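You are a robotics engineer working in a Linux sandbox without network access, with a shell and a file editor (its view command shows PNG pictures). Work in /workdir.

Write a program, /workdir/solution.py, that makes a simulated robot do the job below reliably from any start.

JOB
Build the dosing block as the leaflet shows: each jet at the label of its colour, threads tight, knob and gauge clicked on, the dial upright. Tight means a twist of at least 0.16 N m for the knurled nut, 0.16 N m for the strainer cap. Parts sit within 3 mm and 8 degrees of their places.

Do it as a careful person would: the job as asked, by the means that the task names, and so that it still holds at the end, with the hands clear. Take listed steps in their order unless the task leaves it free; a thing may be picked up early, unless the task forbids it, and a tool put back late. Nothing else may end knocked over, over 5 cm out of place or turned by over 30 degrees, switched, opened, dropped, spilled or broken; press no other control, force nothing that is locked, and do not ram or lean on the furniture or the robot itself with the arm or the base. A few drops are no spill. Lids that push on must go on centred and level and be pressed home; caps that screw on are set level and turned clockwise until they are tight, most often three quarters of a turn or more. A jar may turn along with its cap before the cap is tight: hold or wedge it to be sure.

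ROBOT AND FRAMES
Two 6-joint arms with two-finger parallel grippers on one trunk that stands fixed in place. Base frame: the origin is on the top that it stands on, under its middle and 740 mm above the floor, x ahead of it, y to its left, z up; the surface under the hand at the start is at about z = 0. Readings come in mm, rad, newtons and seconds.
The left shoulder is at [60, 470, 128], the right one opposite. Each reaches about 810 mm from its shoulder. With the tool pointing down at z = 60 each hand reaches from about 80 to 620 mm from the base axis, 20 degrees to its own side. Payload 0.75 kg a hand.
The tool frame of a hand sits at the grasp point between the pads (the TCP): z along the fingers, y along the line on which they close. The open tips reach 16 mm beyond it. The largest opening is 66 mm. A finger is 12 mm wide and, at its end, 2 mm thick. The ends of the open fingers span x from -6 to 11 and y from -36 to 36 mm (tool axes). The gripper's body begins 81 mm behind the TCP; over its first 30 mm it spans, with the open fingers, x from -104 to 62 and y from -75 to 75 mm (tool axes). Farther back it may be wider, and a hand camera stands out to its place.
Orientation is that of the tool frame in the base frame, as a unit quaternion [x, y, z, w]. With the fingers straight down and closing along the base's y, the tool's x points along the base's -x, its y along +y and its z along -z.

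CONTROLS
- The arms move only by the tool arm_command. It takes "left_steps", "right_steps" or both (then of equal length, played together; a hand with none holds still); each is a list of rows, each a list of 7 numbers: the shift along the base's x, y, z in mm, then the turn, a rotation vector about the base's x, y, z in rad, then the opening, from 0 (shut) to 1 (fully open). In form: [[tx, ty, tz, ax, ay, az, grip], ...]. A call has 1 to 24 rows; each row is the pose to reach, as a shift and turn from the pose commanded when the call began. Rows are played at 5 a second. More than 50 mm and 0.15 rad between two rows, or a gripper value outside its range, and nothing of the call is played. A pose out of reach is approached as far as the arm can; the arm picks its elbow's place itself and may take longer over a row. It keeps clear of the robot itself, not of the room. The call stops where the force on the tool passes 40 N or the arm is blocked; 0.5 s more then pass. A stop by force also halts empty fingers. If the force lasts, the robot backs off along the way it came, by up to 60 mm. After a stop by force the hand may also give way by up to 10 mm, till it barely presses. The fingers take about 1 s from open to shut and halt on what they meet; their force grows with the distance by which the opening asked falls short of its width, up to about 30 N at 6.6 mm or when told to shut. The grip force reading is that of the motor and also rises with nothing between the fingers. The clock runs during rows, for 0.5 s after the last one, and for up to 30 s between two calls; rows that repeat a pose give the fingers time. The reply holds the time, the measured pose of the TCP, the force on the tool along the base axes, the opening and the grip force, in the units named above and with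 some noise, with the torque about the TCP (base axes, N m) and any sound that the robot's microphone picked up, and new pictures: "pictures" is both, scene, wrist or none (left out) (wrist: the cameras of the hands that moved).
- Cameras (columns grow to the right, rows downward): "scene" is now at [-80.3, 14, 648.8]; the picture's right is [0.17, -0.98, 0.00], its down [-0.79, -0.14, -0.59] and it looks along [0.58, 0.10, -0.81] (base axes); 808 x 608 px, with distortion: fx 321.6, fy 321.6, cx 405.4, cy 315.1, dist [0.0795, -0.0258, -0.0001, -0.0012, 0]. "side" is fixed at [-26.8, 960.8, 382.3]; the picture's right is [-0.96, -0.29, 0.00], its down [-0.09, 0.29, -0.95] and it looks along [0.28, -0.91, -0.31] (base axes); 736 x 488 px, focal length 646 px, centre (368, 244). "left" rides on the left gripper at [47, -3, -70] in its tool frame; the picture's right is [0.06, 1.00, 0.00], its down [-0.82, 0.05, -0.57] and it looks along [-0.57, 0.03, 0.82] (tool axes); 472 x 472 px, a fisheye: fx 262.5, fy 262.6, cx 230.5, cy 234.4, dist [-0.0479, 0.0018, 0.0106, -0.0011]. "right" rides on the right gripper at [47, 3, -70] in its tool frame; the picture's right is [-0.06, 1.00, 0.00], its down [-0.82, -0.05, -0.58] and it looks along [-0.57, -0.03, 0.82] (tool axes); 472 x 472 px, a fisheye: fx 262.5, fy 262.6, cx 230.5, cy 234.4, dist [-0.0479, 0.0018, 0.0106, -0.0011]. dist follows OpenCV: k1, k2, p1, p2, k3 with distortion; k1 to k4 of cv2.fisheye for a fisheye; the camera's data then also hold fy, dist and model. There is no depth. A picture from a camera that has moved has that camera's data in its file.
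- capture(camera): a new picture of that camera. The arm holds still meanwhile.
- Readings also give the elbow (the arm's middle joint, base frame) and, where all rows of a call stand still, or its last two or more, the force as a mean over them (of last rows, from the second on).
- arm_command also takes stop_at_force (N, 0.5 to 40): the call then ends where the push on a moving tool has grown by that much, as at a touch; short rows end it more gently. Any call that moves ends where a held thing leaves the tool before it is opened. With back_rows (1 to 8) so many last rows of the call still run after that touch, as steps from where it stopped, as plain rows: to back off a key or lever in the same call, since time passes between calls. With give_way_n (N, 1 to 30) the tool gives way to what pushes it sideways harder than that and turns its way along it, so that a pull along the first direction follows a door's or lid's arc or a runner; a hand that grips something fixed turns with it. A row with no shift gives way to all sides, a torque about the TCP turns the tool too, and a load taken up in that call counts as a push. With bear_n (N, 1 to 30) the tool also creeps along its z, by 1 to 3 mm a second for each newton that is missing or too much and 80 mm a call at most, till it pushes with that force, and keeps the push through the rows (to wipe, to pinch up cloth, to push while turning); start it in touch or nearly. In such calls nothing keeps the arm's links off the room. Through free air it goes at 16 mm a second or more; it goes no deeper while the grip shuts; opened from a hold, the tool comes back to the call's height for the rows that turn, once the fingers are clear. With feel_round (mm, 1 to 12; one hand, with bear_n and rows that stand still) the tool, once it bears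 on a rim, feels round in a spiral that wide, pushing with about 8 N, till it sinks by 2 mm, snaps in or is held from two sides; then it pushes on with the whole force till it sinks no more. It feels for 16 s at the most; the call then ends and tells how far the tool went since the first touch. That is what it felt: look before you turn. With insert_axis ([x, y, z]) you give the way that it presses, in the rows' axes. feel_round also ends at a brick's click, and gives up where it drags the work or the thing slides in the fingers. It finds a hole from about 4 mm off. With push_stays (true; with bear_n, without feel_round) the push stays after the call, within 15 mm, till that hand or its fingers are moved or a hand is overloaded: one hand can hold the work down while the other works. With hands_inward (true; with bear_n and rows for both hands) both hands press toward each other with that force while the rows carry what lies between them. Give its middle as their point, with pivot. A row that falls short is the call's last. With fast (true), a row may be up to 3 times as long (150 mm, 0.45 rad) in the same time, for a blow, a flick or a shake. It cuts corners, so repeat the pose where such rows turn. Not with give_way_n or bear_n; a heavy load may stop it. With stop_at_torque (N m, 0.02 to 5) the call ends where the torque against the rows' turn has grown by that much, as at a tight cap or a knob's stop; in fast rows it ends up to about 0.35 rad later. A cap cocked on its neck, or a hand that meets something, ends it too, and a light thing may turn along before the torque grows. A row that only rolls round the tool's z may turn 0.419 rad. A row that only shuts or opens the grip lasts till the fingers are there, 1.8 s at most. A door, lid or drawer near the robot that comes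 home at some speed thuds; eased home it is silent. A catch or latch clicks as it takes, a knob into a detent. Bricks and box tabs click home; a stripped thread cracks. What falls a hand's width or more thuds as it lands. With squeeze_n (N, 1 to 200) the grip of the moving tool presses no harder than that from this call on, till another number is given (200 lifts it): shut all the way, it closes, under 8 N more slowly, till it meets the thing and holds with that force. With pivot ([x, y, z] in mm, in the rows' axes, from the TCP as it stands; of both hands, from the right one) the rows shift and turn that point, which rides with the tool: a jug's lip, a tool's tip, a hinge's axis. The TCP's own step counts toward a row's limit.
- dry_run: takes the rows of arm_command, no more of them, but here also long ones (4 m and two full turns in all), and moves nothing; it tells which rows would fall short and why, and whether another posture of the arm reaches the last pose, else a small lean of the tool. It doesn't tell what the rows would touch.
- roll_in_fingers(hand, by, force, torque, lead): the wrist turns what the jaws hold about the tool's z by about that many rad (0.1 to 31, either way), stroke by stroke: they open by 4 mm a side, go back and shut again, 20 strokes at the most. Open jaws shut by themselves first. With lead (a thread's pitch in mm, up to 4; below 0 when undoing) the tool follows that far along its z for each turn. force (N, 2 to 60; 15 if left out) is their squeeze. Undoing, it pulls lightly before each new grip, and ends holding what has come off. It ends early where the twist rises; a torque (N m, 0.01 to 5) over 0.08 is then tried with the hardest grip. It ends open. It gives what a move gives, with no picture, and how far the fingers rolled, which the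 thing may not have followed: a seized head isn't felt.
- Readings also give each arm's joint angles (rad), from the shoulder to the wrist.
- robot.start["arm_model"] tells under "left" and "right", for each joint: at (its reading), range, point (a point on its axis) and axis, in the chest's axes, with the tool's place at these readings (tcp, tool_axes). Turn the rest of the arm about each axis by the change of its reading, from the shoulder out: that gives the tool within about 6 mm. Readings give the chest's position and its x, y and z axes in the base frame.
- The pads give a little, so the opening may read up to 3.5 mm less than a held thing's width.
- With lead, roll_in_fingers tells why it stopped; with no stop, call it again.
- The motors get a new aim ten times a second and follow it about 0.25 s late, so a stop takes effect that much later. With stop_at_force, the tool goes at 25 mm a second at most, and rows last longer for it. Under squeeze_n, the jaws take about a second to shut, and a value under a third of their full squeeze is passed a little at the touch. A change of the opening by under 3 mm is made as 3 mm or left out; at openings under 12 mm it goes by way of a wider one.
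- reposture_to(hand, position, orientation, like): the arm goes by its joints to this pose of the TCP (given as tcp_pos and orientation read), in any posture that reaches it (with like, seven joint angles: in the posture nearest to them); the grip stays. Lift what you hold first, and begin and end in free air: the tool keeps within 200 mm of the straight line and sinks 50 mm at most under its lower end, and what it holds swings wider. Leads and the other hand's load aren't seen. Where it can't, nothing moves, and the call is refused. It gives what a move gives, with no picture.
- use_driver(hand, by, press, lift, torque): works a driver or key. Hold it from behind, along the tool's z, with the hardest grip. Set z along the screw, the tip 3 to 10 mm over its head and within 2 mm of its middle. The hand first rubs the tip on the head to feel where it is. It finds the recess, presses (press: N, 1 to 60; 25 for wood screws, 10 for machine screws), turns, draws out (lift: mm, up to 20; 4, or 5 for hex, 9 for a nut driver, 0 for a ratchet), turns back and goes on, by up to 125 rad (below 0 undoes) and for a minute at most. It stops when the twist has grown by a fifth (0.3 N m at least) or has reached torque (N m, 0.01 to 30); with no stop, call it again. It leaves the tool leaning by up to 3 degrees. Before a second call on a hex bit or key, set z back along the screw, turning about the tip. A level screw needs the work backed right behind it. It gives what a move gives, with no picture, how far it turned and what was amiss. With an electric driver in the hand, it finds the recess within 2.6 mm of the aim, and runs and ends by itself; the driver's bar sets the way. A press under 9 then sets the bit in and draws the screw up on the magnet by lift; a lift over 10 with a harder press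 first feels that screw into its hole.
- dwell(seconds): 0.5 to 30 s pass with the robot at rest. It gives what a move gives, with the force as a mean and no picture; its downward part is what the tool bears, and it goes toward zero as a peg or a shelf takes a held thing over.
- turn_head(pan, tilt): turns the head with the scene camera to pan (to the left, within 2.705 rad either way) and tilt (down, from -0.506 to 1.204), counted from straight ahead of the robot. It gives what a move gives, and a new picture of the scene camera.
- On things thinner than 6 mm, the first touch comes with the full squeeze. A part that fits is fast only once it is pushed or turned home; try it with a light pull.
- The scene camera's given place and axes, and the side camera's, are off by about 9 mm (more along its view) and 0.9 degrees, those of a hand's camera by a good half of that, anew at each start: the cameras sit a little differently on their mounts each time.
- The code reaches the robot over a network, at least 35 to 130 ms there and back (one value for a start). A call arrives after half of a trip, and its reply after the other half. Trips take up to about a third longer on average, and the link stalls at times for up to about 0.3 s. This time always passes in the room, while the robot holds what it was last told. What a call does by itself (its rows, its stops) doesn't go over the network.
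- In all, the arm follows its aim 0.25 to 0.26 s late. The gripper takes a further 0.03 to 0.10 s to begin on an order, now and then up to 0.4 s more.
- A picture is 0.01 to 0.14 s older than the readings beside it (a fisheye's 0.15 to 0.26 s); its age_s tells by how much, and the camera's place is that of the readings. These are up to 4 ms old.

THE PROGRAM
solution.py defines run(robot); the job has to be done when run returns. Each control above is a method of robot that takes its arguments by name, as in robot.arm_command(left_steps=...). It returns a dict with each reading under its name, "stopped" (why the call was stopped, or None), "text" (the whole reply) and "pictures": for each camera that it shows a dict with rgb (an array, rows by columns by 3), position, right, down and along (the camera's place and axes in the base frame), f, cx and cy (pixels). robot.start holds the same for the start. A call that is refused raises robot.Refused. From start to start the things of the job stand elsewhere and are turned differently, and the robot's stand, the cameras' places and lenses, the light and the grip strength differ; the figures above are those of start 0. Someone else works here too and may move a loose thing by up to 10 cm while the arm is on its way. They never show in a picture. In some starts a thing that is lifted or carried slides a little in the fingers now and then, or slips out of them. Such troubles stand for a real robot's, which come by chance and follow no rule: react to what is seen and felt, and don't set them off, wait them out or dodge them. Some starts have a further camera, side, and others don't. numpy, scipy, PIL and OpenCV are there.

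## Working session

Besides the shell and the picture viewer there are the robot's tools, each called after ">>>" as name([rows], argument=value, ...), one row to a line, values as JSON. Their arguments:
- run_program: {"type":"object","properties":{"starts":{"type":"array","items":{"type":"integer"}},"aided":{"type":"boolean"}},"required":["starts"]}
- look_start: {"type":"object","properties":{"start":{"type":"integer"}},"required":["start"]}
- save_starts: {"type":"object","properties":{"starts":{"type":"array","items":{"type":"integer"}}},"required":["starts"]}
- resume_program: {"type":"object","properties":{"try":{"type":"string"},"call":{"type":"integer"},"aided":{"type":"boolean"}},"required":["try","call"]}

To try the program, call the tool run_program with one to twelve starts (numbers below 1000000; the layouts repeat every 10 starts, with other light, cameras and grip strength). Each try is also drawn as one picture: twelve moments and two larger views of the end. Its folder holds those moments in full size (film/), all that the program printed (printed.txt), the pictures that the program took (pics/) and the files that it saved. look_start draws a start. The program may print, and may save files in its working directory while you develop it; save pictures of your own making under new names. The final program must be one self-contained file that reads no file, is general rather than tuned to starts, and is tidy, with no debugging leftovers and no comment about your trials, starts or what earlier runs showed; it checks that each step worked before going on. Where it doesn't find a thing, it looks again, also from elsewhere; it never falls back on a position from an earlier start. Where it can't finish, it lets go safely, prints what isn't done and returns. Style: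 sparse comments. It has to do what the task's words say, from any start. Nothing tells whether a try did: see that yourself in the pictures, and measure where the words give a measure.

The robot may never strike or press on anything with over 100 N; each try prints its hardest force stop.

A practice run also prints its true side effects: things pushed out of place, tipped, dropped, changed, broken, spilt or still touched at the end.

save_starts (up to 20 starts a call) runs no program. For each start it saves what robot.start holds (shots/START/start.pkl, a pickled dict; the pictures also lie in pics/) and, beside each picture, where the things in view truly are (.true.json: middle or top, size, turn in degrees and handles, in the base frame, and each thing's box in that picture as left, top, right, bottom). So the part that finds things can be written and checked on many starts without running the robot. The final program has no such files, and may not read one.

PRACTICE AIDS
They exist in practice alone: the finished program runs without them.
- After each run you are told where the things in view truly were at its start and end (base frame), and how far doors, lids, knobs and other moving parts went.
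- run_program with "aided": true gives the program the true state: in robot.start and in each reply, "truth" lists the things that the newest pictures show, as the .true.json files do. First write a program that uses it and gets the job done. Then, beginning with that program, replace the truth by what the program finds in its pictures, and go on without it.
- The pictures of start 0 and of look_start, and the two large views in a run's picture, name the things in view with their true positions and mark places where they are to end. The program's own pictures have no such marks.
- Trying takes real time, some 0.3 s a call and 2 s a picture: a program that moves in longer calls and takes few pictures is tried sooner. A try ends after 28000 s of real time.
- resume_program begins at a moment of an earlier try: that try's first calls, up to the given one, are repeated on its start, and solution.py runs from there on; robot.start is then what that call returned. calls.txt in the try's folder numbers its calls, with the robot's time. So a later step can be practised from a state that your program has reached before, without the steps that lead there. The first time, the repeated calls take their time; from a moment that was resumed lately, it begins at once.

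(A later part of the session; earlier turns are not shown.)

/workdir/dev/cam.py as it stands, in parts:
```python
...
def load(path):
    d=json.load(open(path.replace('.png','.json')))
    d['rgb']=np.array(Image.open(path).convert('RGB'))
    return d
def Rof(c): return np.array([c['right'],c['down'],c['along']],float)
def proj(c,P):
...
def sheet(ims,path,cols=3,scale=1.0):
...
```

>>> run_program(starts=[0], aided=true)

```text
start 0: the program ran to its end; ended at 159 s after 107 calls; force stops 0; side effects: none; picture: runs/004_start0/film.png
truly, at the start (base frame, mm): dosing block middle [315.0, 106.0, 30.0], turned -166.0 degrees; check valve middle [405.0, 417.0, 17.0], turned -90.0 degrees; green jet middle [330.0, 293.0, 13.0], turned -90.0 degrees; hose tail middle [223.0, 487.0, 22.0], turned 121.0 degrees; check valve middle [405.0, 355.0, 17.0], turned -90.0 degrees; blue jet middle [292.0, 442.0, 13.0], turned 66.0 degrees; hose tail middle [161.0, 328.0, 22.0], turned 124.0 degrees; check valve middle [405.0, 293.0, 17.0], turned -90.0 degrees; red jet middle [318.0, 372.0, 13.0], turned 178.0 degrees; hose tail middle [170.0, 262.0, 22.0], turned 39.0 degrees; mesh strainer middle [330.0, -115.0, 24.0], turned -90.0 degrees; knurled nut middle [405.0, -107.0, 23.0], turned -90.0 degrees; knurled nut middle [405.0, -175.0, 23.0], turned -90.0 degrees; knurled nut middle [405.0, -243.0, 23.0], turned -90.0 degrees; strainer cap middle [337.0, -205.0, 26.0], turned -4.0 degrees; flow knob middle [227.0, -142.0, 15.0], turned 34.0 degrees
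truly, at the end (base frame, mm): dosing block middle [315.0, 106.0, 30.0], turned -166.0 degrees; check valve middle [405.0, 417.0, 17.0], turned -90.0 degrees; green jet middle [330.0, 293.0, 13.0], turned -90.0 degrees; hose tail middle [223.0, 487.0, 22.0], turned 121.0 degrees; check valve middle [405.0, 355.0, 17.0], turned -90.0 degrees; blue jet middle [292.0, 442.0, 13.0], turned 66.0 degrees; hose tail middle [157.0, 323.0, 22.0], turned 130.0 degrees; check valve middle [405.0, 293.0, 17.0], turned -90.0 degrees; red jet middle [318.0, 372.0, 13.0], turned 178.0 degrees; hose tail middle [170.0, 262.0, 22.0], turned 39.0 degrees; mesh strainer middle [330.0, -115.0, 24.0], turned -90.0 degrees; knurled nut middle [405.0, -107.0, 23.0], turned -90.0 degrees; knurled nut middle [405.0, -175.0, 23.0], turned -90.0 degrees; knurled nut middle [405.0, -243.0, 23.0], turned -90.0 degrees; strainer cap middle [337.0, -205.0, 26.0], turned -4.0 degrees; flow knob middle [227.0, -142.0, 15.0], turned 34.0 degrees
.24  -0.12  31.72] [0.1, -0.8, -4.6] 
l step [315. 106. 139.] err [ -5.1   4.9 -29.2] [-19.24  -0.12  31.83] [0.6, 0.0, -4.4] 
l step [315.  106.  137.5] err [ -4.9   4.7 -27.3] [-19.24  -0.23  31.83] [2.6, -1.3, -2.1] 
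l step [315. 106. 136.] err [ -4.4   4.3 -25.4] [-19.49  -0.23  31.86] [0.4, -1.7, -2.0] 
l step [315.  106.  134.5] err [ -4.1   4.  -23.6] [-19.6   -0.23  31.85] [2.9, -2.4, -0.4] 
l step [315. 106. 133.] err [ -2.8   3.  -21.8] [-20.06  -0.47  31.84] [1.4, -2.0, 0.1] 
l step [315.  106.  131.5] err [ -2.5   2.4 -20.2] [-20.31  -0.7   31.75] [2.0, -3.1, 1.3] 
l step [315. 106. 130.] err [ -2.4   2.6 -19.2] [-20.31  -0.7   31.75] [2.2, -3.4, 3.0] 
l step [315.  106.  128.5] err [ -2.6   2.9 -19.2] [-20.42  -0.7   31.86] [2.2, -2.2, 2.7] 
l step [315. 106. 127.] err [ -2.3   2.5 -17.7] [-20.54  -0.82  31.74] [0.1, -0.7, 3.2] 
l step [315.  106.  125.5] err [ -2.3   2.7 -17.1] [-20.54  -0.82  31.74] [1.3, -1.8, 2.9] 
l step [315. 106. 127.] err [ -2.4   2.8 -18.8] [-20.54  -0.82  31.74] [0.0, -0.7, 0.3] 
l step [315.  106.  128.5] err [ -2.8   3.2 -20.5] [-20.43  -0.7   31.75] [0.0, -1.3, -0.7] 
l step [315. 106. 130.] err [ -3.3   3.6 -22.2] [-20.29  -0.7   31.72] [-1.4, 1.5, -0.3] 
left hand would fall short: row 1 (row 1: the arm is stretched; short by 74.0 mm and 0.0 rad; no clear posture reaches the last pose from here)
l  [300. 300. 200.] err [  0.    1.7 -19.8] [-20.54  -0.58  31.85] [5.9, -2.9, 0.1] 
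l parts [390. 355.  70.] err [ -9.5   3.5 -17.7] [-20.65  -0.    31.74] [-6.1, 0.8, 1.4] 
l parts [318. 372.  60.] err [ -4.6   2.  -18.2] [-20.77  -0.    31.74] [6.9, -1.2, -1.3] 
l parts [170. 300.  85.] err [  0.    1.9 -15. ] [-20.9   -0.82  31.76] [3.4, -3.7, -0.8] 
l parts [390. 355.  70.] err [ -6.    2.4 -18.1] [-8.31 20.11 32.09] [-7.3, 1.6, 0.0] 
l parts [318. 372.  60.] err [ -2.8   3.  -20.3] [-7.89 20.55 31.79] [6.6, -0.6, -1.9] 
l parts [170. 300.  85.] err [ -2.3   3.5 -16.5] [-7.83 19.78 31.63] [5.7, -3.1, 0.0] 
l  [300. 300. 200.] err [ -4.1   2.6 -18.2] [-20.89  -0.35  31.62] [-4.9, 1.8, -3.4] 
r parts [ 390. -175.   90.] err [-1.9 -4.6 -2.3] [-0.92  0.23  0.  ] [-7.1, -6.2, -0.2] 
r parts [ 325. -160.   90.] err [-0.1 -0.9 -6.9] [-1.38  0.34  0.11] [7.5, 8.6, -0.7] 
r parts [ 220. -190.  100.] err [ 1.2 -1.1 -2.1] [-1.38 -0.11  0.  ] [4.4, 8.4, 0.4] 
r parts [ 130. -200.  110.] err [ 2.2 -0.1  0.4] [-0.92 -0.69  0.  ] [1.7, 8.4, -2.2] 
r  [ 150. -200.  250.] err [-1.8 -1.  -2.4] [-1.49 -0.57  0.  ] [-0.8, -1.2, -3.8]
```

```bash
cd /workdir/dev; ls ../runs/004_start0; grep -v step ../runs/004_start0/printed.txt | head -42 | cut -c1-130; python3 -c "
import pickle
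L=pickle.load(open('../runs/004_start0/log.pkl','rb'))
print(L[0].keys()); print(L[5].keys())
seen=set()
for i,r in enumerate(L):
    for l in r['text'].split('\n'):
        k=l.split(':')[0]
        if k not in L[0]['text'] and 'allow' not in k: print(i,l)
"
```

```text
calls.txt
film
film.png
log.pkl
pics
printed.txt
solution.py
l leaf [560. 110. 240.] err [-0.4 -1.1 -8.1] [ 0.37  0.29 -0.12] [-6.8, 4.5, -1.2] 
l leaf [545.  30. 235.] err [-0.9  0.5 -4. ] [0.03 0.1  0.2 ] [-2.2, 0.7, 1.7] 
l leaf [500.  40. 170.] err [ -0.6  -0.3 -20.9] [ 1.2   1.01 -0.32] [10.6, -11.2, 0.7] 
l leaf [450.  50. 105.] err [ 0.   2.9 -0.9] [ 0.19 -0.32 -0.25] [-2.7, 2.6, 2.2] 
l  [400. 106. 180.] err [ -1.1  -0.3 -17.7] [ 2.18  0.8  -0.46] [1.2, -1.3, -5.1] 
l block [315. 106. 190.] err [ 1.1 -1.2 -9. ] [ 1.83  0.23 -0.34] [6.5, -10.6, 2.5] 
l block [375. 120. 125.] err [-2.1  0.7  0.1] [ 0.69 -0.46  0.  ] [-0.2, -0.2, 2.7] 
l block [315. 106. 125.] err [ -2.    1.3 -10.4] [ 1.83  0.23 -0.34] [7.0, -10.3, 0.1] 
l block [250.  90. 125.] err [-1.   1.7 -9.8] [ 1.6  -0.11 -0.23] [5.7, -9.6, -0.1] 
l block [315. 106. 190.] err [-0.4  2.3 -1.5] [0.26 0.02 0.19] [-5.4, 8.0, -3.6] 
l block [375. 120. 125.] err [-1.2  1.4  1.2] [-0.04 -0.11  0.19] [0.3, 0.7, 3.1] 
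l block [315. 106. 125.] err [-0.6  0.9 -9.9] [ 1.04  0.68 -0.21] [6.6, -9.4, -0.5] 
l block [250.  90. 125.] err [-2.   2.1 -7.3] [ 0.99  0.58 -0.17] [5.3, -9.0, 0.5] 
l block [315. 106. 190.] err [-2.4  1.3 -4. ] [0.01 0.49 0.38] [-5.0, 7.7, -3.4] 
l block [375. 120. 125.] err [-2.2  0.7 -1.6] [-0.07  0.57  0.21] [-2.5, 2.7, 1.1] 
l block [315. 106. 125.] err [ -0.3   1.5 -10.1] [ 0.75  1.2  -0.27] [5.7, -9.8, 1.0] 
l block [250.  90. 125.] err [-0.6  0.9 -8.7] [ 0.74  1.04 -0.11] [5.5, -10.2, -0.6] 
l block [315. 106. 190.] err [-1.2  2.3 -2.9] [0.1  1.02 0.22] [-5.7, 7.4, -2.9] 
l block [375. 120. 125.] err [-1.7  1.9 -0.9] [-0.12  0.94  0.07] [-2.0, 1.8, 1.1] 
l block [315. 106. 125.] err [ -1.2   0.4 -13.2] [ 0.97  1.61 -0.04] [6.9, -9.8, 0.5] 
l block [250.  90. 125.] err [ -1.2   0.8 -10.6] [ 0.99  1.25 -0.04] [2.0, -5.4, -1.6] 
l block [315. 106. 190.] err [-3.1  2.2 -1.4] [-0.07  0.57 -0.27] [-5.2, 7.0, -1.7] 
l block [375. 120. 125.] err [-1.6  2.1  0.1] [-0.07  0.57  0.21] [-4.0, 3.9, 0.7] 
l block [315. 106. 125.] err [-0.8  0.2 -7.7] [ 0.74  1.04 -0.27] [6.7, -9.1, -0.6] 
l block [250.  90. 125.] err [-0.8  0.8 -5.8] [ 0.74  0.88 -0.27] [4.6, -9.6, -0.2] 
l block [315. 106. 190.] err [-2.7  1.6 -2.3] [ 1.19  0.13 -0.15] [-4.7, 7.1, -2.2] 
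l block [375. 120. 125.] err [ 0.2  1.7 -0.3] [ 0.87 -0.    0.21] [-0.3, 0.6, 2.0] 
l block [315. 106. 125.] err [-2.8  2.9 -9.8] [ 2.16  0.79 -0.15] [7.0, -9.7, -0.2] 
l block [250.  90. 125.] err [-1.9  2.3 -8.1] [ 2.18  0.43 -0.04] [5.1, -9.3, -0.4] 
l block [315. 106. 190.] err [-1.1  1.4 -2.3] [ 1.54  0.27 -0.21] [-5.6, 8.3, -3.9] 
l block [375. 120. 125.] err [0.5 1.8 2.1] [1.37 0.43 0.27] [-0.9, 2.3, 1.7] 
l block [315. 106. 125.] err [ 0.  -1.  -8.3] [ 2.5   1.09 -0.13] [6.7, -10.4, 0.7] 
l block [250.  90. 125.] err [-0.9 -0.1 -8.1] [ 2.5   0.77 -0.21] [5.5, -10.0, 0.1] 
l  [315. 106. 160.] err [-2.2  1.9 -2.3] [1.23 0.02 0.32] [-4.6, 6.6, -0.9] 
l block [315. 106. 160.] err [-1.3  1.4 -2. ] [ 0.9 -0.3  0.2] [-8.7, 7.6, -2.8] 
l block [315. 106. 120.] err [-1.8  0.6  1.5] [ 0.36 -0.44  0.01] [0.4, -0.9, 4.0] 
l block [315. 106. 160.] err [  3.5  -6.  -27.3] [-2.96 -0.9  38.76] [-8.6, 11.5, -9.9] 
l block [315. 106. 120.] err [ -2.2   2.2 -23. ] [ 0.22  0.12 38.4 ] [5.0, -8.0, 1.1] 
l block [315. 106. 130.] err [ -1.1   3.1 -25.7] [-19.72  -0.23  31.85] [7.4, -7.8, -0.5] 
left hand would fall short: row 1 (row 1: the arm is stretched; short by 74.0 mm and 0.0 rad; no clear posture reaches the last po
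l  [300. 300. 200.] err [  0.    1.7 -19.8] [-20.54  -0.58  31.85] [5.9, -2.9, 0.1] 
l parts [390. 355.  70.] err [ -9.5   3.5 -17.7] [-20.65  -0.    31.74] [-6.1, 0.8, 1.4] 
dict_keys(['stopped', 'text', 'time_s', 'left_tcp_pos', 'left_orientation', 'left_ft_force', 'left_wrist_torque', 'left_opening', 'left_grip_force', 'left_joint angles', 'left_elbow', 'right_tcp_pos', 'right_orientation', 'right_ft_force', 'right_wrist_torque', 'right_opening', 'right_grip_force', 'right_joint angles', 'right_elbow', 'chest position', 'chest axes', 'head pan, tilt', 'truth', 'pictures', 'arm_model', 'tag'])
dict_keys(['stopped', 'text', 'time_s', 'left_tcp_pos', 'left_orientation', 'left_ft_force', 'left_wrist_torque', 'left_opening', 'left_grip_force', 'left_joint angles', 'left_elbow', 'right_tcp_pos', 'right_orientation', 'right_ft_force', 'right_wrist_torque', 'right_opening', 'right_grip_force', 'right_joint angles', 'right_elbow', "left joints allow a turn about the tool's z of", 'chest position', 'chest axes', 'head pan, tilt', 'truth', 'pictures', 'tag', 'hand', 'cp', 'cR'])
1 left_mean force: [-9.5, 6.99, -3.92]
1 right_mean force: [1.24, 0.24, 0.7]
2 left_mean force: [-0.67, 0.31, 2.43]
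2 right_mean force: [0.98, 0.16, 0.67]
3 left_mean force: [10.95, -11.11, -0.01]
3 right_mean force: [0.83, 0.0, 0.56]
4 left_mean force: [-2.07, 2.41, 1.4]
4 right_mean force: [0.99, 0.21, 0.63]
6 left_mean force: [7.31, -10.23, 2.36]
6 right_mean force: [0.73, 0.19, -0.05]
7 left_mean force: [0.04, 0.44, 2.9]
7 right_mean force: [0.57, -0.1, 0.53]
8 left_mean force: [6.04, -9.42, 0.29]
8 right_mean force: [0.24, 0.04, 0.23]
9 left_mean force: [4.98, -9.94, -0.23]
9 right_mean force: [0.58, 0.33, 0.4]
10 left_mean force: [-5.57, 7.47, -3.37]
10 right_mean force: [0.84, -0.07, 0.12]
11 left_mean force: [0.27, 0.07, 2.78]
11 right_mean force: [0.58, 0.14, 0.44]
12 left_mean force: [6.46, -9.26, 0.14]
12 right_mean force: [0.29, 0.23, -0.02]
13 left_mean force: [4.52, -9.51, 0.07]
13 right_mean force: [0.51, 0.14, 0.24]
14 left_mean force: [-5.21, 7.28, -3.01]
14 right_mean force: [-0.01, -0.01, -0.04]
15 left_mean force: [-2.24, 1.93, 1.58]
15 right_mean force: [0.63, 0.09, 0.06]
16 left_mean force: [6.58, -9.45, 0.16]
16 right_mean force: [0.45, 0.26, 0.3]
17 left_mean force: [4.78, -9.82, -0.04]
17 right_mean force: [0.17, 0.22, -0.03]
18 left_mean force: [-5.45, 7.59, -3.75]
18 right_mean force: [0.12, -0.01, -0.07]
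19 left_mean force: [-1.77, 1.78, 1.75]
19 right_mean force: [0.39, -0.06, 0.29]
20 left_mean force: [6.45, -9.61, -0.09]
20 right_mean force: [0.73, 0.13, -0.05]
21 left_mean force: [3.3, -7.19, -0.78]
21 right_mean force: [0.1, 0.12, -0.14]
22 left_mean force: [-4.96, 7.2, -2.93]
22 right_mean force: [0.06, 0.23, -0.1]
23 left_mean force: [-3.27, 4.03, 0.59]
23 right_mean force: [0.06, 0.23, -0.53]
24 left_mean force: [6.74, -9.43, 0.09]
24 right_mean force: [0.17, 0.16, 0.14]
25 left_mean force: [4.68, -10.13, -0.03]
25 right_mean force: [0.11, -0.01, 0.08]
26 left_mean force: [-4.91, 7.15, -2.99]
26 right_mean force: [-0.13, 0.18, 0.09]
27 left_mean force: [-0.02, -0.18, 2.91]
27 right_mean force: [-0.03, 0.03, 0.18]
28 left_mean force: [6.57, -9.45, -0.08]
28 right_mean force: [0.11, 0.02, 0.18]
29 left_mean force: [4.6, -9.85, -0.01]
29 right_mean force: [0.13, -0.08, -0.03]
30 left_mean force: [-5.27, 7.59, -3.17]
30 right_mean force: [0.15, -0.19, -0.02]
31 left_mean force: [-1.29, 1.27, 2.18]
31 right_mean force: [0.0, -0.18, 0.32]
32 left_mean force: [6.71, -9.65, 0.37]
32 right_mean force: [0.09, 0.11, -0.21]
33 left_mean force: [4.74, -9.82, -0.13]
33 right_mean force: [0.18, -0.16, -0.29]
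35 left_mean force: [-8.8, 8.34, -2.46]
35 right_mean force: [-0.04, -0.12, 0.02]
36 left_mean force: [0.58, -0.79, 2.82]
36 right_mean force: [-0.03, -0.01, 0.16]
37 left hand out of reach, approached as far as the arm can: row 8 (row 8: joint 5 at its end (1 is at the shoulder); short by 5.0 mm and 0.14 rad)
38 left_mean force: [5.31, -7.51, 1.14]
38 right_mean force: [0.36, -0.28, 0.02]
39 left_mean force: [6.19, -6.9, -0.73]
39 right_mean force: [0.28, -0.06, -0.07]
95 left_mean force: [-5.68, 0.99, 1.06]
95 right_mean force: [0.01, 0.1, 0.3]
96 left_mean force: [6.39, -0.91, -1.42]
96 right_mean force: [0.2, 0.07, -0.05]
97 left_mean force: [3.6, -3.63, -0.42]
97 right_mean force: [-0.06, -0.15, -0.13]
98 left_mean force: [-7.02, 0.82, 0.05]
98 right_mean force: [0.14, 0.38, -0.02]
99 left_mean force: [6.92, -1.44, -2.1]
99 right_mean force: [0.11, -0.25, 0.25]
100 left_mean force: [5.0, -3.06, 0.24]
100 right_mean force: [-0.16, 0.05, 0.06]
102 left_mean force: [-3.96, 1.5, -2.91]
102 right_mean force: [-6.38, -5.6, -0.13]
103 left_mean force: [-3.77, 1.75, -2.27]
103 right_mean force: [7.01, 8.24, -0.96]
104 left_mean force: [-3.49, 1.23, -2.08]
104 right_mean force: [4.62, 7.54, -0.33]
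105 left_mean force: [-3.31, 0.94, -1.83]
105 right_mean force: [2.35, 7.7, -0.8]
```

```bash
cd /workdir/dev; python3 -c "
import pickle,numpy as np
from cam import *
L=pickle.load(open('../runs/004_start0/log.pkl','rb'))
np.set_printoptions(suppress=True,linewidth=200,precision=1)
S=[r for r in L if r['tag']=='step']
p0=np.array(L[39]['left_tcp_pos']); 
for ax in range(3):
    A=np.array([r['left_tcp_pos'] for r in S[ax*18:ax*18+18]])-p0
    print('ax',ax); print(A.T)
def rect(c,f=450,W=760,H=560):
    u,v=np.meshgrid(np.arange(W),np.arange(H))
    X=np.c_[-(u.ravel()-W/2)/f,-(v.ravel()-H/2)/f-0.15,np.ones(W*H)]
    p=proj(c,np.array(c['position'])+X@Rof(c))
    return cv2.remap(c['rgb'],p[:,0].reshape(H,W).astype('f4'),p[:,1].reshape(H,W).astype('f4'),cv2.INTER_CUBIC)
sheet([rect(L[i]['pictures']['left']) for i in (1,2,3,4)],'../pics/t.png',2)
sheet([L[i]['pictures']['left']['rgb'] for i in (8,12,16,28,32,36)],'../pics/t2.png',3)
"
```

```text
ax 0
[[ 0.   0.4  1.4  2.9  4.3  6.   6.   5.3  3.6  2.   1.2 -1.4 -1.5 -3.4 -5.  -5.  -5.  -3.6]
 [ 0.1  0.5  1.3  1.8  2.   2.1  2.   1.2  0.2  0.1 -0.2  0.5  0.5  0.4  0.1  0.2  0.2  1.2]
 [ 0.   0.1  0.4  1.1  1.8  3.1  3.2  3.3  3.2  2.2  2.  -0.5 -0.3 -0.3 -0.4 -0.3 -0.2 -0.2]]
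ax 1
[[-2.8 -1.7 -1.  -1.7 -1.4 -1.5 -1.5 -1.5 -1.5 -1.6 -2.7 -1.6 -2.1 -1.8 -1.7 -1.7 -1.7 -1.2]
 [ 1.5  2.3  3.6  5.4  7.8  7.9  8.   8.   7.9  6.8  5.   3.4  1.3  0.  -1.8 -1.9 -1.9 -1.4]
 [ 0.   0.3 -0.2  0.5  0.2  0.2  0.3  0.4  0.6  1.6  2.6  4.3  5.6  5.4  5.7  5.8  5.8  5.7]]
ax 2
[[-1.3 -2.2 -2.6 -2.9 -4.1 -4.  -3.8 -3.3 -3.  -1.7 -1.4 -1.3 -1.5 -1.2 -1.2 -1.3 -1.7 -2.2]
 [-1.3 -0.6  0.3  0.6  1.8  1.8  1.6  1.2  0.9 -0.1 -0.7 -0.5 -0.2 -0.6 -0.4 -0.3  0.1  0.5]
 [ 5.6  5.3  5.   5.1  4.9  5.5  5.9  6.3  6.6  6.9  7.   6.5  5.   5.   4.1  3.9  3.7  3.5]]
```

View /workdir/pics/t.png

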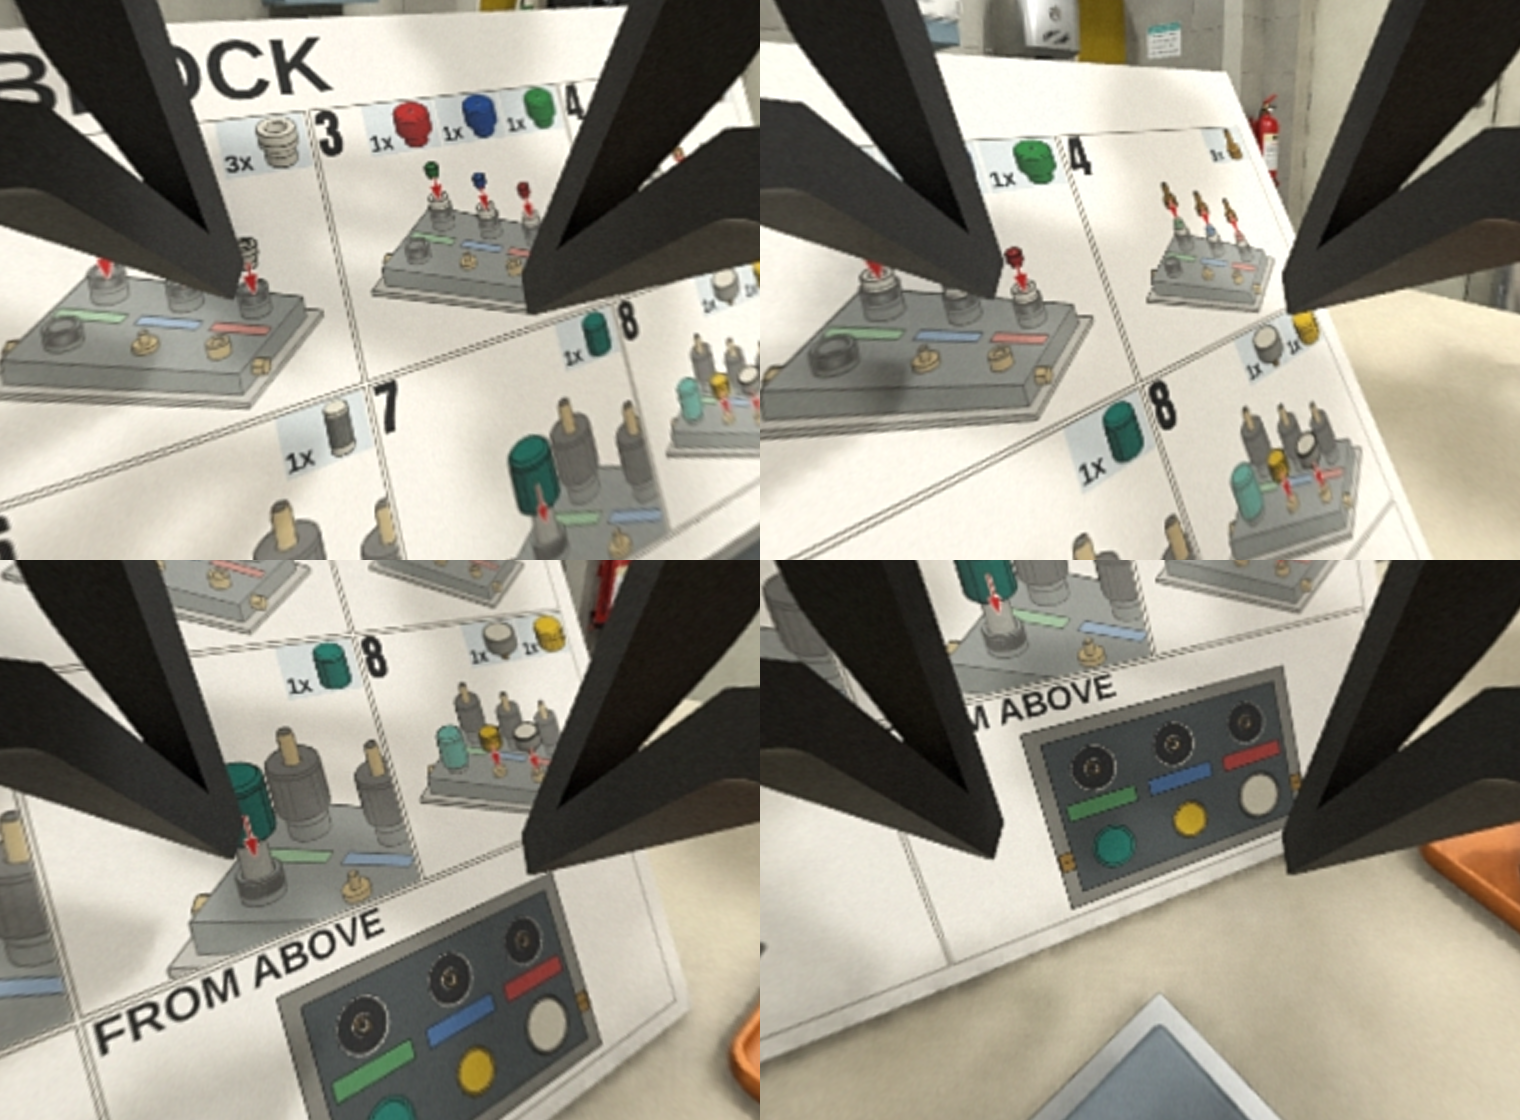

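View /workdir/pics/t2.png

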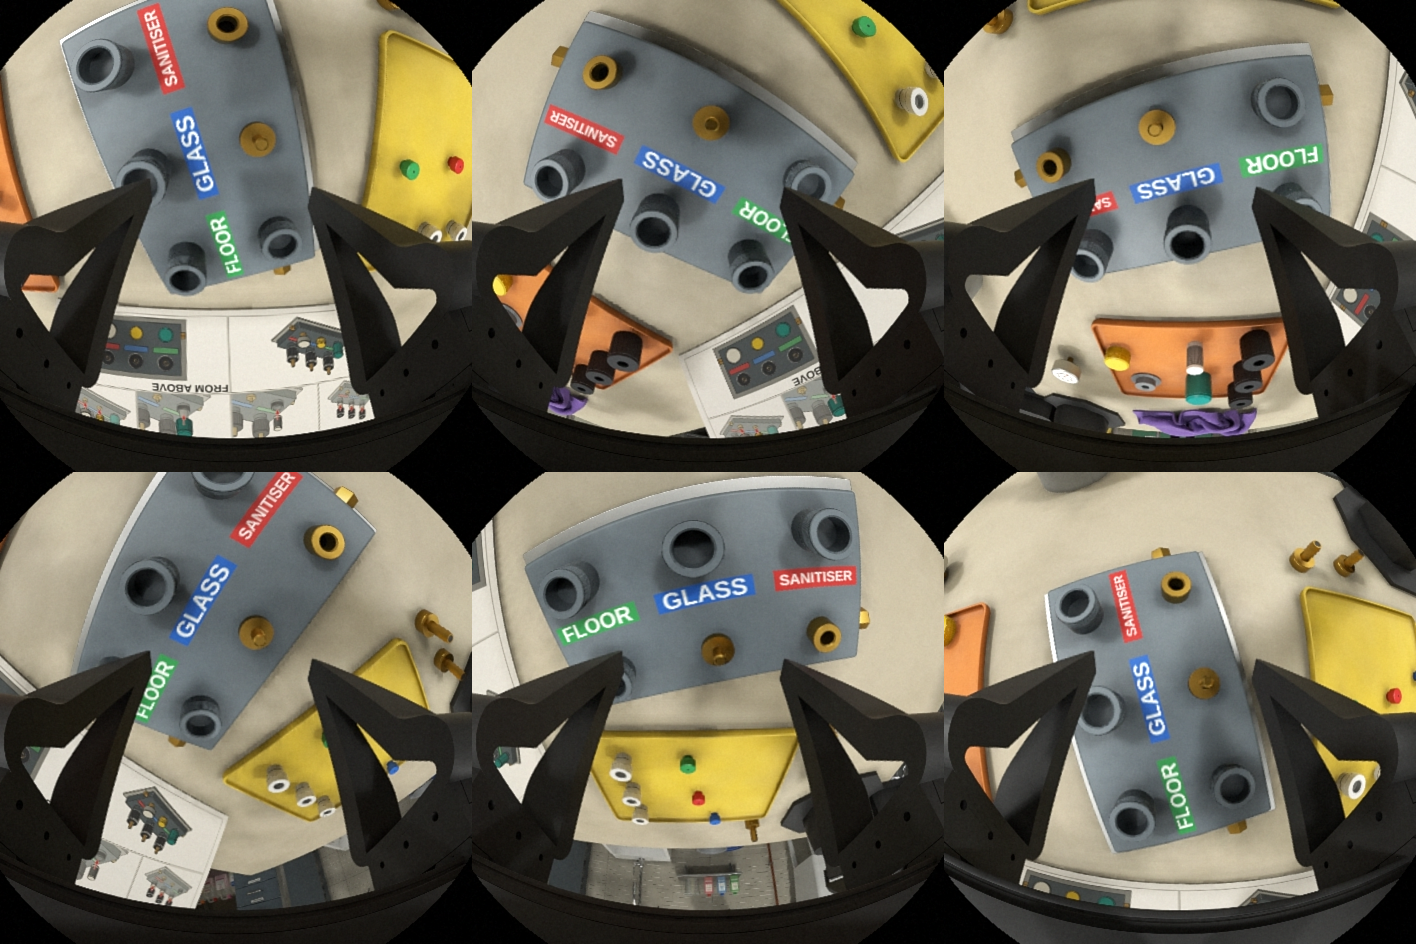

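```bash
cd /workdir/dev; cat > kin.py <<'EOF'
import numpy as np
from scipy.spatial.transform import Rotation as Ro
J=[0,1,3,4,5,6]
class Kin:
    def __init__(s,start,h):
        m=start['arm_model'][h]; C=np.array(start['chest axes']).T; c=np.array(start['chest position'])
        s.at=np.array(m['at'])[J]; s.pt=np.array(m['point'])[J]@C.T+c; ax=np.array(m['axis'])[J]@C.T
        s.ax=ax/np.linalg.norm(ax,axis=1)[:,None]; s.tcp=C@m['tcp']+c; s.R0=Ro.from_matrix(C@np.array(m['tool_axes']).T).as_matrix()
        s.range=np.array(m['range'])[J]
    def fk(s,q,jac=False):
        R=np.eye(3); t=np.zeros(3); A=[];P=[]
        for a,p,d in zip(s.ax,s.pt,q-s.at):
            A.append(R@a); P.append(R@p+t)
            r=Ro.from_rotvec(a*d).as_matrix(); t=t+R@(p-r@p); R=R@r
        p=R@s.tcp+t
        if jac:
            A=np.array(A); return p,R@s.R0,np.vstack([np.cross(A,p-np.array(P)).T,A.T])
        return p,R@s.R0
    def ik(s,p,R,q):
        q=np.array(q,float)
        for _ in range(30):
            a,B,Jm=s.fk(q,True); e=np.r_[p-a,Ro.from_matrix(R@B.T).as_rotvec()]
            d=np.linalg.solve(Jm,e); q+=d*min(1,0.4/max(abs(d).max(),1e-9))
            if abs(d).max()<1e-7: break
        return q
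EOF
python3 -c "
import pickle,numpy as np
from kin import *
L=pickle.load(open('../runs/004_start0/log.pkl','rb'))
np.set_printoptions(suppress=True,linewidth=200,precision=1)
K=Kin(L[0],'left')
E=[]
for r in L[1:100]:
    q=np.array(r['left_joint angles'])[J]; p,R=K.fk(q)
    E.append(np.r_[p-r['left_tcp_pos'],1000*Ro.from_matrix(R@Ro.from_quat(r['left_orientation']).as_matrix().T).as_rotvec()])
print(np.mean(E,0),np.std(E,0))
qp=np.array(L[0]['left_joint angles'])[J]
for i,r in enumerate(L[1:37]):
    q=np.array(r['left_joint angles'])[J]; qc=K.ik(r['cp'],r['cR'],q)
    print(i+1,np.round((q-qp)*1000).astype(int),(q-qc)*1000); qp=q
"
```

```text
[-0.1 -0.1  0.1  0.1  0.1 -0.1] [0.3 0.2 0.3 0.9 1.1 1.1]
1 [ 678  766 -733  -94 -628  188] [  2.6   4.2  17.3  -3.2 -11.8   2.2]
2 [  67    9   77  169 -297 -265] [  2.2  -4.3  21.   -3.6 -14.3   6.1]
3 [  92   -7  188 -223   56  365] [  0.7  24.3  17.2  -0.3 -15.   -2.4]
4 [ 44  36  12  30 227 123] [ -1.2 -10.6  19.7  -6.4 -12.1  -2.9]
5 [ -30  -61 -120  104  501  433] [  7.9  27.8  11.  -16.7  -1.    1.7]
6 [ 140 -214  283    2  -77  142] [  7.8  28.8 -11.2 -14.7  12.2   3.6]
7 [-121   87   50    0 -164 -114] [  8.4  -4.2   5.3 -14.7   1.7  11.3]
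8 [123 -66 142   0 -51 115] [  9.8  20.4   6.  -14.7   1.4   4.7]
9 [145 -67  96   0 -33 151] [  7.3  17.5   6.3 -14.8   0.2   8.3]
10 [-156   14 -266   12  234 -953] [-1.3 -3.5 11.3 -2.2 -2.3  2.5]
11 [-120  114   32    2 -154 -121] [ 0.3 -9.4  9.7 -0.1 -2.8  3.1]
12 [122 -63 136   0 -50 115] [ 0.7 18.2  4.5 -0.2 -2.1 -3.5]
13 [148 -72 101   0 -30 150] [ 1.2 10.2  9.7 -0.3 -0.4 -0.9]
14 [-150   19 -260    7  225 -940] [ -1.5  -5.6  20.4   7.4 -11.2   6.2]
15 [-122  123   21    2 -143 -128] [-1.9 -2.5  7.8  9.5 -0.6 -0.2]
16 [119 -70 140   0 -52 112] [-4.5 18.1  6.6  9.4 -2.  -9.9]
17 [148 -65  94   0 -32 148] [-4.  17.1  4.9  9.3 -2.4 -9.3]
18 [-150   18 -265    3  239 -942] [-6.7  0.6 10.2 12.8  1.4 -4. ]
19 [-120  117   29    0 -150 -124] [-5.  -2.3  5.5 12.8  5.  -6.4]
20 [123 -61 140   0 -57 119] [-3.7 27.2  4.4 12.8 -1.4 -9.1]
21 [147 -70  98   0 -32 146] [ -4.2  21.2   6.7  12.7  -1.9 -10.6]
22 [-145    3 -259   -3  234  656] [ -1.5 -10.6  18.4   9.4  -4.2  -6.8]
23 [-124  124   25    0 -146 -118] [-3.9 -6.5  9.8  9.5  3.4 -3.2]
24 [124 -66 131   0 -49 117] [-1.5 18.1 -0.4  9.4  5.  -7.9]
25 [145 -68  96   0 -32 146] [-4.  14.1 -0.1  9.3  4.6 -9.3]
26 [-136   24 -267  -18  243 2268] [ 7.7  4.1  2.4 -9.8 13.   6.5]
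27 [-127  119   26   -1 -154 -121] [  2.4   3.2  -5.2 -10.8  12.5   7.3]
28 [125 -73 150   1 -49 121] [ 5.7 20.7  3.6 -9.8 14.2  6.7]
29 [149 -63  89   0 -28 150] [ 7.2 21.8 -3.1 -9.8 17.9  9.2]
30 [-149   24 -276   -1  240  647] [  5.5  11.3  -8.9 -10.4  22.6   3.3]
31 [-125  119   18    0 -140 -117] [  2.2  10.4 -24.5 -10.5  36.1   8.1]
32 [125 -61 134   1 -49 117] [  5.5  39.9 -31.6  -9.5  37.7   3.4]
33 [149 -68 103   2 -37 148] [  7.   35.9 -24.2  -7.3  32.4   3.9]
34 [-147   12 -157   -3  121 -938] [  7.7   5.1   1.  -10.8  13.4  13.6]
35 [-183  284 -347  436  468 -917] [  4.1  -4.4  10.9 -12.7  -1.6   7.8]
36 [   0   16   96  -11 -109  -54] [ 4.1 -8.5  7.5 -7.9 -2.   6.1]
```

```bash
cd /workdir/dev; python3 -c "
import pickle,numpy as np
from kin import *
from scipy.optimize import least_squares
L=pickle.load(open('../runs/004_start0/log.pkl','rb'))
np.set_printoptions(suppress=True,linewidth=200,precision=1)
K=Kin(L[0],'left'); D=np.diag([-1.,1,-1])
R0=Ro.from_quat(L[0]['left_orientation']).as_matrix()
Q=np.array([r['left_joint angles'] for r in L])[:,J]
def err(x,idx):
    return np.array([Q[i]-K.ik(L[i]['cp']+x[:3],L[i]['cR']@R0.T@D@Ro.from_rotvec(x[3:6]/1000).as_matrix(),Q[i]) for i in idx])*1000
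idx=np.arange(1,37); S=np.sign(Q[idx]-Q[idx-1])*(abs(Q[idx]-Q[idx-1])>0.02)
def res(x): return ((err(x,idx)+S*x[6:12]-x[12:18])*(S!=0)).ravel().tolist()+list(x[:6]*0.05)+list(x[12:]*0.05)
o=least_squares(res,np.zeros(18),diff_step=None,x_scale=1,jac='2-point',max_nfev=10); print(o.x, np.std(o.fun))
E=err(o.x,idx)
for i,e in zip(idx,E):
    if i<22: print(i,np.round((Q[i]-Q[i-1])*1000).astype(int),e)
print('steps')
for i in list(range(40,49))+list(range(76,94)):
    qc=K.ik(L[i]['cp'],L[i]['cR'],Q[i])
    print(i,np.round((Q[i]-Q[39])*1000).astype(int),(qc-K.ik(L[39]['cp'],L[39]['cR'],Q[39]))*1000)
"
```

```text
[-0.5  2.1  7.3 -3.6 -1.3 -0.   0.1 12.4  6.4  2.9  2.7  3.   2.6 24.9  9.5 -0.8 -8.3  2.1] 3.4587081974319402
1 [ 678  766 -733  -94 -628  188] [ 4.1 18.7 12.3 -0.5 -8.4  3.1]
2 [  67    9   77  169 -297 -265] [ 4.3 11.1 12.8 -5.  -8.3  8.1]
3 [  92   -7  188 -223   56  365] [ 1.4 42.2  6.7  4.7 -9.8 -4.1]
4 [ 44  36  12  30 227 123] [-1.5 10.3  5.5  0.5 -7.1 -5.4]
5 [ -30  -61 -120  104  501  433] [ 5.8 41.2 13.2 -5.9 -8.8  0.3]
6 [ 140 -214  283    2  -77  142] [ 4.3 41.3 -5.2 -2.9  0.1 -0.1]
7 [-121   87   50    0 -164 -114] [ 6.  12.6  3.5 -3.6 -5.6  7. ]
8 [123 -66 142   0 -51 115] [ 6.3 36.9  6.2 -2.7 -8.9 -1.4]
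9 [145 -67  96   0 -33 151] [  2.6  33.4   8.4  -1.8 -13.3   0.3]
10 [-156   14 -266   12  234 -953] [-1.1 13.8 10.3  1.4 -5.7  2.5]
11 [-120  114   32    2 -154 -121] [ 1.7 11.2  1.8  2.  -2.3  4.1]
12 [122 -63 136   0 -50 115] [ 0.9 39.  -1.9  3.5 -3.7 -4.2]
13 [148 -72 101   0 -30 150] [-0.2 31.   4.7  5.4 -4.  -3.8]
14 [-150   19 -260    7  225 -940] [  3.3  10.7  20.8   0.7 -16.4  11.2]
15 [-122  123   21    2 -143 -128] [ 3.8 16.3  2.7  1.3 -3.8  6.9]
16 [119 -70 140   0 -52 112] [ 0.3 38.   1.5  2.5 -5.4 -3.5]
17 [148 -65  94   0 -32 148] [-0.4 38.1 -0.4  4.2 -5.7 -4.5]
18 [-150   18 -265    3  239 -942] [  1.   10.8  19.5  -0.2 -15.    3.8]
19 [-120  117   29    0 -150 -124] [  2.9  10.1  10.5  -0.7 -10.9   3.6]
20 [123 -61 140   0 -57 119] [  4.   41.6   7.6  -0.5 -15.9   1.3]
21 [147 -70  98   0 -32 146] [  2.9  37.5   8.3  -0.  -14.7  -0.5]
steps
40 [ 0  0  2  0 -2  0] [-2.8  2.9 -4.4 -0.   1.5 -2.8]
41 [-1  0  2  0 -2 -3] [-5.5  5.8 -8.8 -0.   3.  -5.5]
42 [-5 -2  2  0 -2 -7] [ -8.2   8.7 -13.2  -0.    4.5  -8.2]
43 [ -8  -2   0   0  -2 -10] [-11.   11.7 -17.7  -0.    6.1 -11. ]
44 [-10  -2  -4   0   0 -14] [-13.7  14.6 -22.2  -0.    7.6 -13.7]
45 [-14  -2  -7   1   0 -17] [-16.4  17.6 -26.8  -0.    9.2 -16.4]
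46 [-14  -2  -7   1   0 -17] [-13.7  14.6 -22.2  -0.    7.6 -13.7]
47 [-12  -2  -7   1   1 -14] [-11.   11.7 -17.7  -0.    6.1 -11. ]
48 [-7 -2 -7  1  1 -9] [ -8.2   8.7 -13.2  -0.    4.5  -8.2]
76 [  6 -13   0  -7  -4  11] [ 0.  -1.1 -3.5 -0.   4.6  0. ]
77 [  6 -13   2  -7   1  11] [ 0.  -2.2 -7.  -0.   9.1  0. ]
78 [  6 -13   2  -7   8  11] [  0.   -3.2 -10.5  -0.   13.7   0. ]
79 [  6 -14   2  -7  10  11] [  0.   -4.2 -14.   -0.   18.3   0. ]
80 [  6 -14   0  -7  19  11] [  0.   -5.2 -17.6  -0.   22.8   0. ]
81 [  6 -14  -2  -9  22  12] [  0.   -6.2 -21.2  -0.   27.4   0. ]
82 [  6 -14  -2  -9  22  12] [  0.   -5.2 -17.6  -0.   22.8   0. ]
83 [  6 -14  -2  -9  19  12] [  0.   -4.2 -14.   -0.   18.3   0. ]
84 [  6 -16  -2  -9  17  12] [  0.   -3.2 -10.5  -0.   13.7   0. ]
85 [  6 -16  -2  -9   8  11] [ 0.  -2.2 -7.  -0.   9.1  0. ]
86 [  6 -16  -2  -9   3  11] [ 0.  -1.1 -3.5 -0.   4.6  0. ]
87 [  6 -16   2  -9   0  11] [-0.  0. -0.  0.  0. -0.]
88 [  6 -16   7  -9  -7   9] [-0.   1.1  3.4  0.  -4.5 -0. ]
89 [  6 -16   7  -7 -11   7] [-0.   2.2  6.8  0.  -9.1 -0. ]
90 [  6 -14  10  -7 -14   7] [ -0.    3.4  10.2   0.  -13.6  -0. ]
91 [  6 -14  10  -7 -14   7] [-0.   2.2  6.8  0.  -9.1 -0. ]
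92 [  6 -14  10  -7 -11   7] [-0.   1.1  3.4  0.  -4.5 -0. ]
93 [  6 -14  10  -7  -9   7] [-0. -0.  0.  0. -0. -0.]
```

```bash
cd /workdir/dev; python3 -c "
import pickle,numpy as np
from cam import *
L=pickle.load(open('../runs/004_start0/log.pkl','rb'))
a=L[36]['pictures']['left']['rgb'][60:400,80:350]
b=L[19]['pictures']['left']['rgb'][20:360,100:420]
sheet([a,b],'../pics/t.png',2,2.8)
"
```

```text
(no output)
```

View /workdir/pics/t.png

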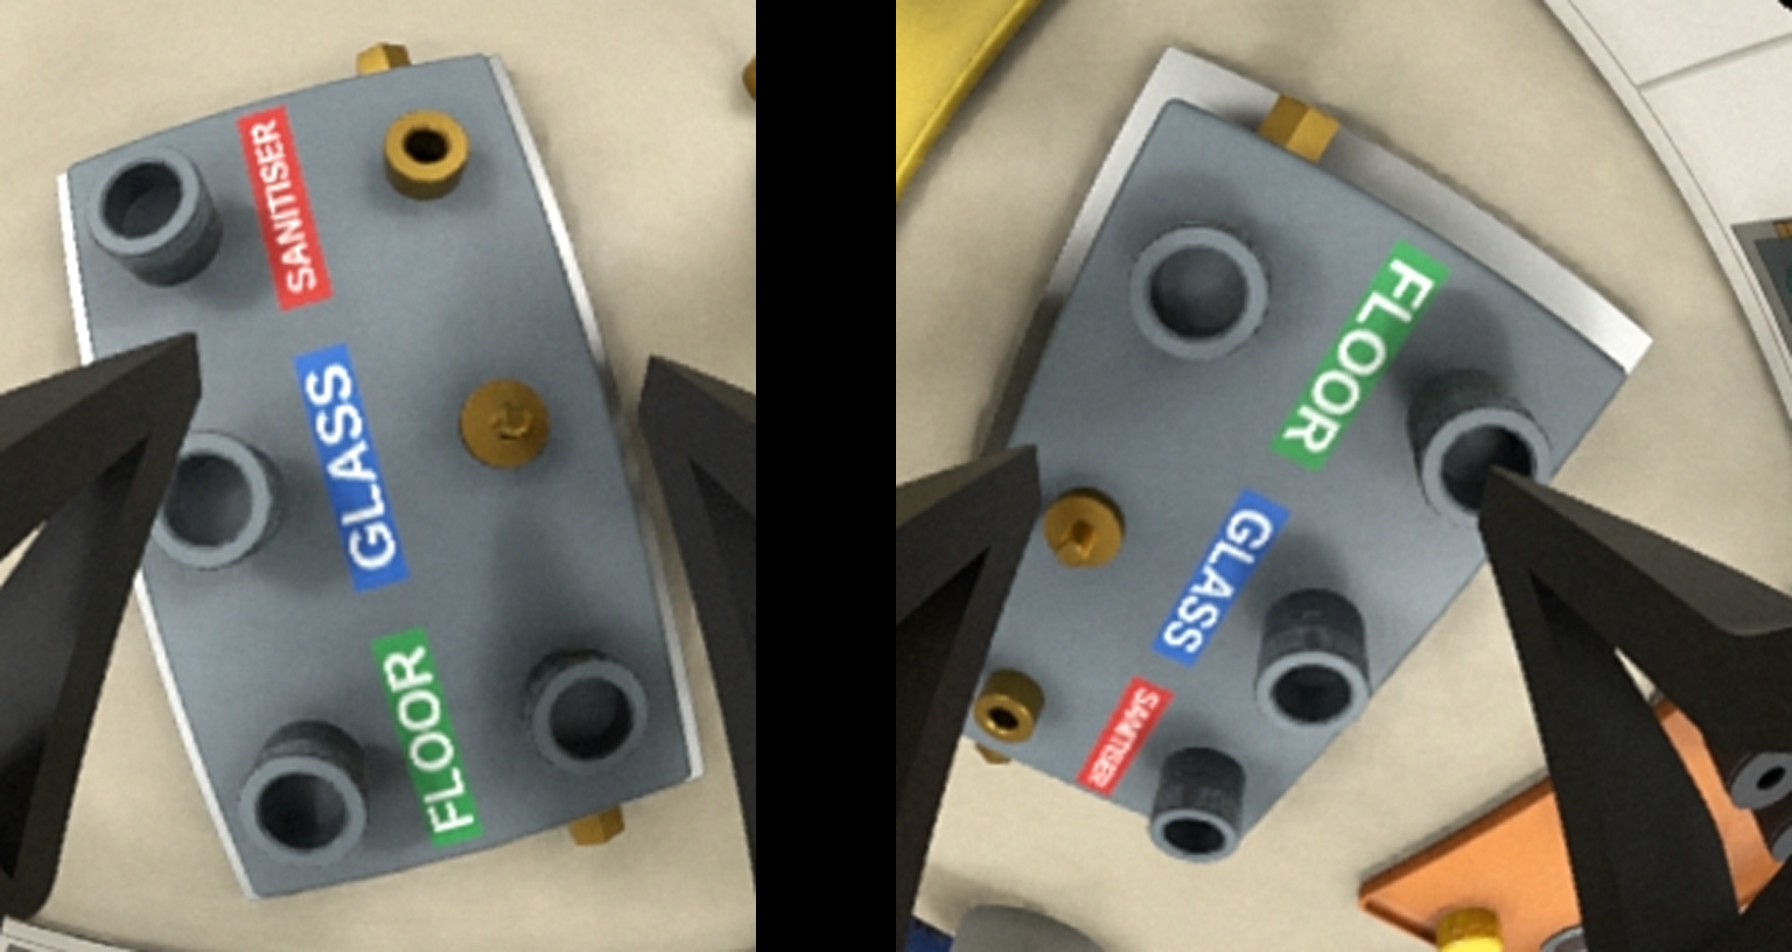

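```bash
cd /workdir/dev; cat > ba0.py <<'EOF'
import pickle,numpy as np
from cam import *
from scipy.spatial.transform import Rotation as Ro
from scipy.optimize import least_squares
L=pickle.load(open('../runs/004_start0/log.pkl','rb'))
names='px py zp sy zs zg zk bx by zb lx lw ly0 ly1'.split()
g0=np.array([80,38,60,-38,48,42,45,113,66,32,75,33,-7,9.])
def pts(g):
    px,py,zp,sy,zs,zg,zk,bx,by,zb,lx,lw,y0,y1=g
    P={'pS':(px,py,zp),'pG':(0,py,zp),'pF':(-px,py,zp),'st':(-px,sy,zs),'ga':(px,sy,zg),'kn':(0,sy,zk)}
    for a in(-1,1):
        for b in(-1,1):
            P['b',a,b]=(a*bx,b*by,zb); P['p',a,b]=(a*125,b*78,3)
            for n,c in(('F',-lx),('G',0),('S',lx)): P[n,a,b]=(c+a*lw,y1 if b>0 else y0,zb)
    return P
A={'pS':(145,201),'pG':(211,499),'pF':(303,807),'st':(588,712),'ga':(426,148),'kn':(514,424),('S',1,1):(238,118),('S',1,-1):(285,105),('S',-1,-1):(331,299),('S',-1,1):(281,310),('G',1,1):(294,354),('G',1,-1):(346,344),('G',-1,-1):(408,580),('G',-1,1):(357,591),('F',1,1):(373,641),('F',1,-1):(424,628),('F',-1,-1):(482,835),('F',-1,1):(435,847),('b',1,1):(70,167),('b',1,-1):(490,55),('b',-1,-1):(693,775),('b',-1,1):(258,898)}
B={'pF':(1486,467),'pG':(1311,691),'pS':(1195,832),'st':(1198,291),'ga':(1005,715),'kn':(1073,545),('F',-1,-1):(1400,240),('F',-1,1):(1449,265),('F',1,1):(1317,472),('F',1,-1):(1271,446),('G',-1,-1):(1246,487),('G',-1,1):(1290,508),('G',1,1):(1190,667),('G',1,-1):(1152,650),('S',-1,-1):(1137,676),('S',-1,1):(1172,690),('S',1,1):(1106,793),('S',1,-1):(1077,782),('b',-1,-1):(1172,100),('b',-1,1):(1626,373),('p',-1,-1):(1170,45),('p',-1,1):(1653,341)}
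O=[(L[36]['pictures']['left'],{k:(np.array(v)+.5)/2.8-.5+[80,60] for k,v in A.items()}),(L[19]['pictures']['left'],{k:(np.array(v)+.5-[896,0])/2.8-.5+[100,20] for k,v in B.items()})]
RB=Ro.from_rotvec([0,0,np.radians(-166)]).as_matrix(); TB=np.array([315,106,0.])
def moved(c,x):
    R=Rof(c)@Ro.from_rotvec(x[3:]).as_matrix().T
    return dict(c,position=c['position']+x[:3],right=R[0],down=R[1],along=R[2])
def res(x):
    P=pts(x[:14]); r=[]
    for i,(c,o) in enumerate(O):
        c=moved(c,x[14+6*i:20+6*i])
        r.append((proj(c,np.array([P[k] for k in o])@RB.T+TB)-np.array(list(o.values()))).ravel())
    return np.concatenate(r)
o=least_squares(res,np.r_[g0,np.zeros(12)])
print(dict(zip(names,np.round(o.x[:14],1).tolist())),o.fun.std()); print(o.x[14:].reshape(2,6)*[1,1,1,57.3,57.3,57.3])
EOF
python3 ba0.py
```

```text
{'px': 74.7, 'py': 36.6, 'zp': 53.2, 'sy': -35.6, 'zs': 41.8, 'zg': 39.7, 'zk': 41.1, 'bx': 110.8, 'by': 64.8, 'zb': 27.2, 'lx': 75.4, 'lw': 31.2, 'ly0': -2.0, 'ly1': 11.2} 0.5169442857603959
[[12.33343208  4.68820096  7.08421265  0.87632815  2.36596193 -4.07058373]
 [ 9.42166348  1.10704495  6.46085004  3.73903573  1.40639458 -3.51846209]]
```

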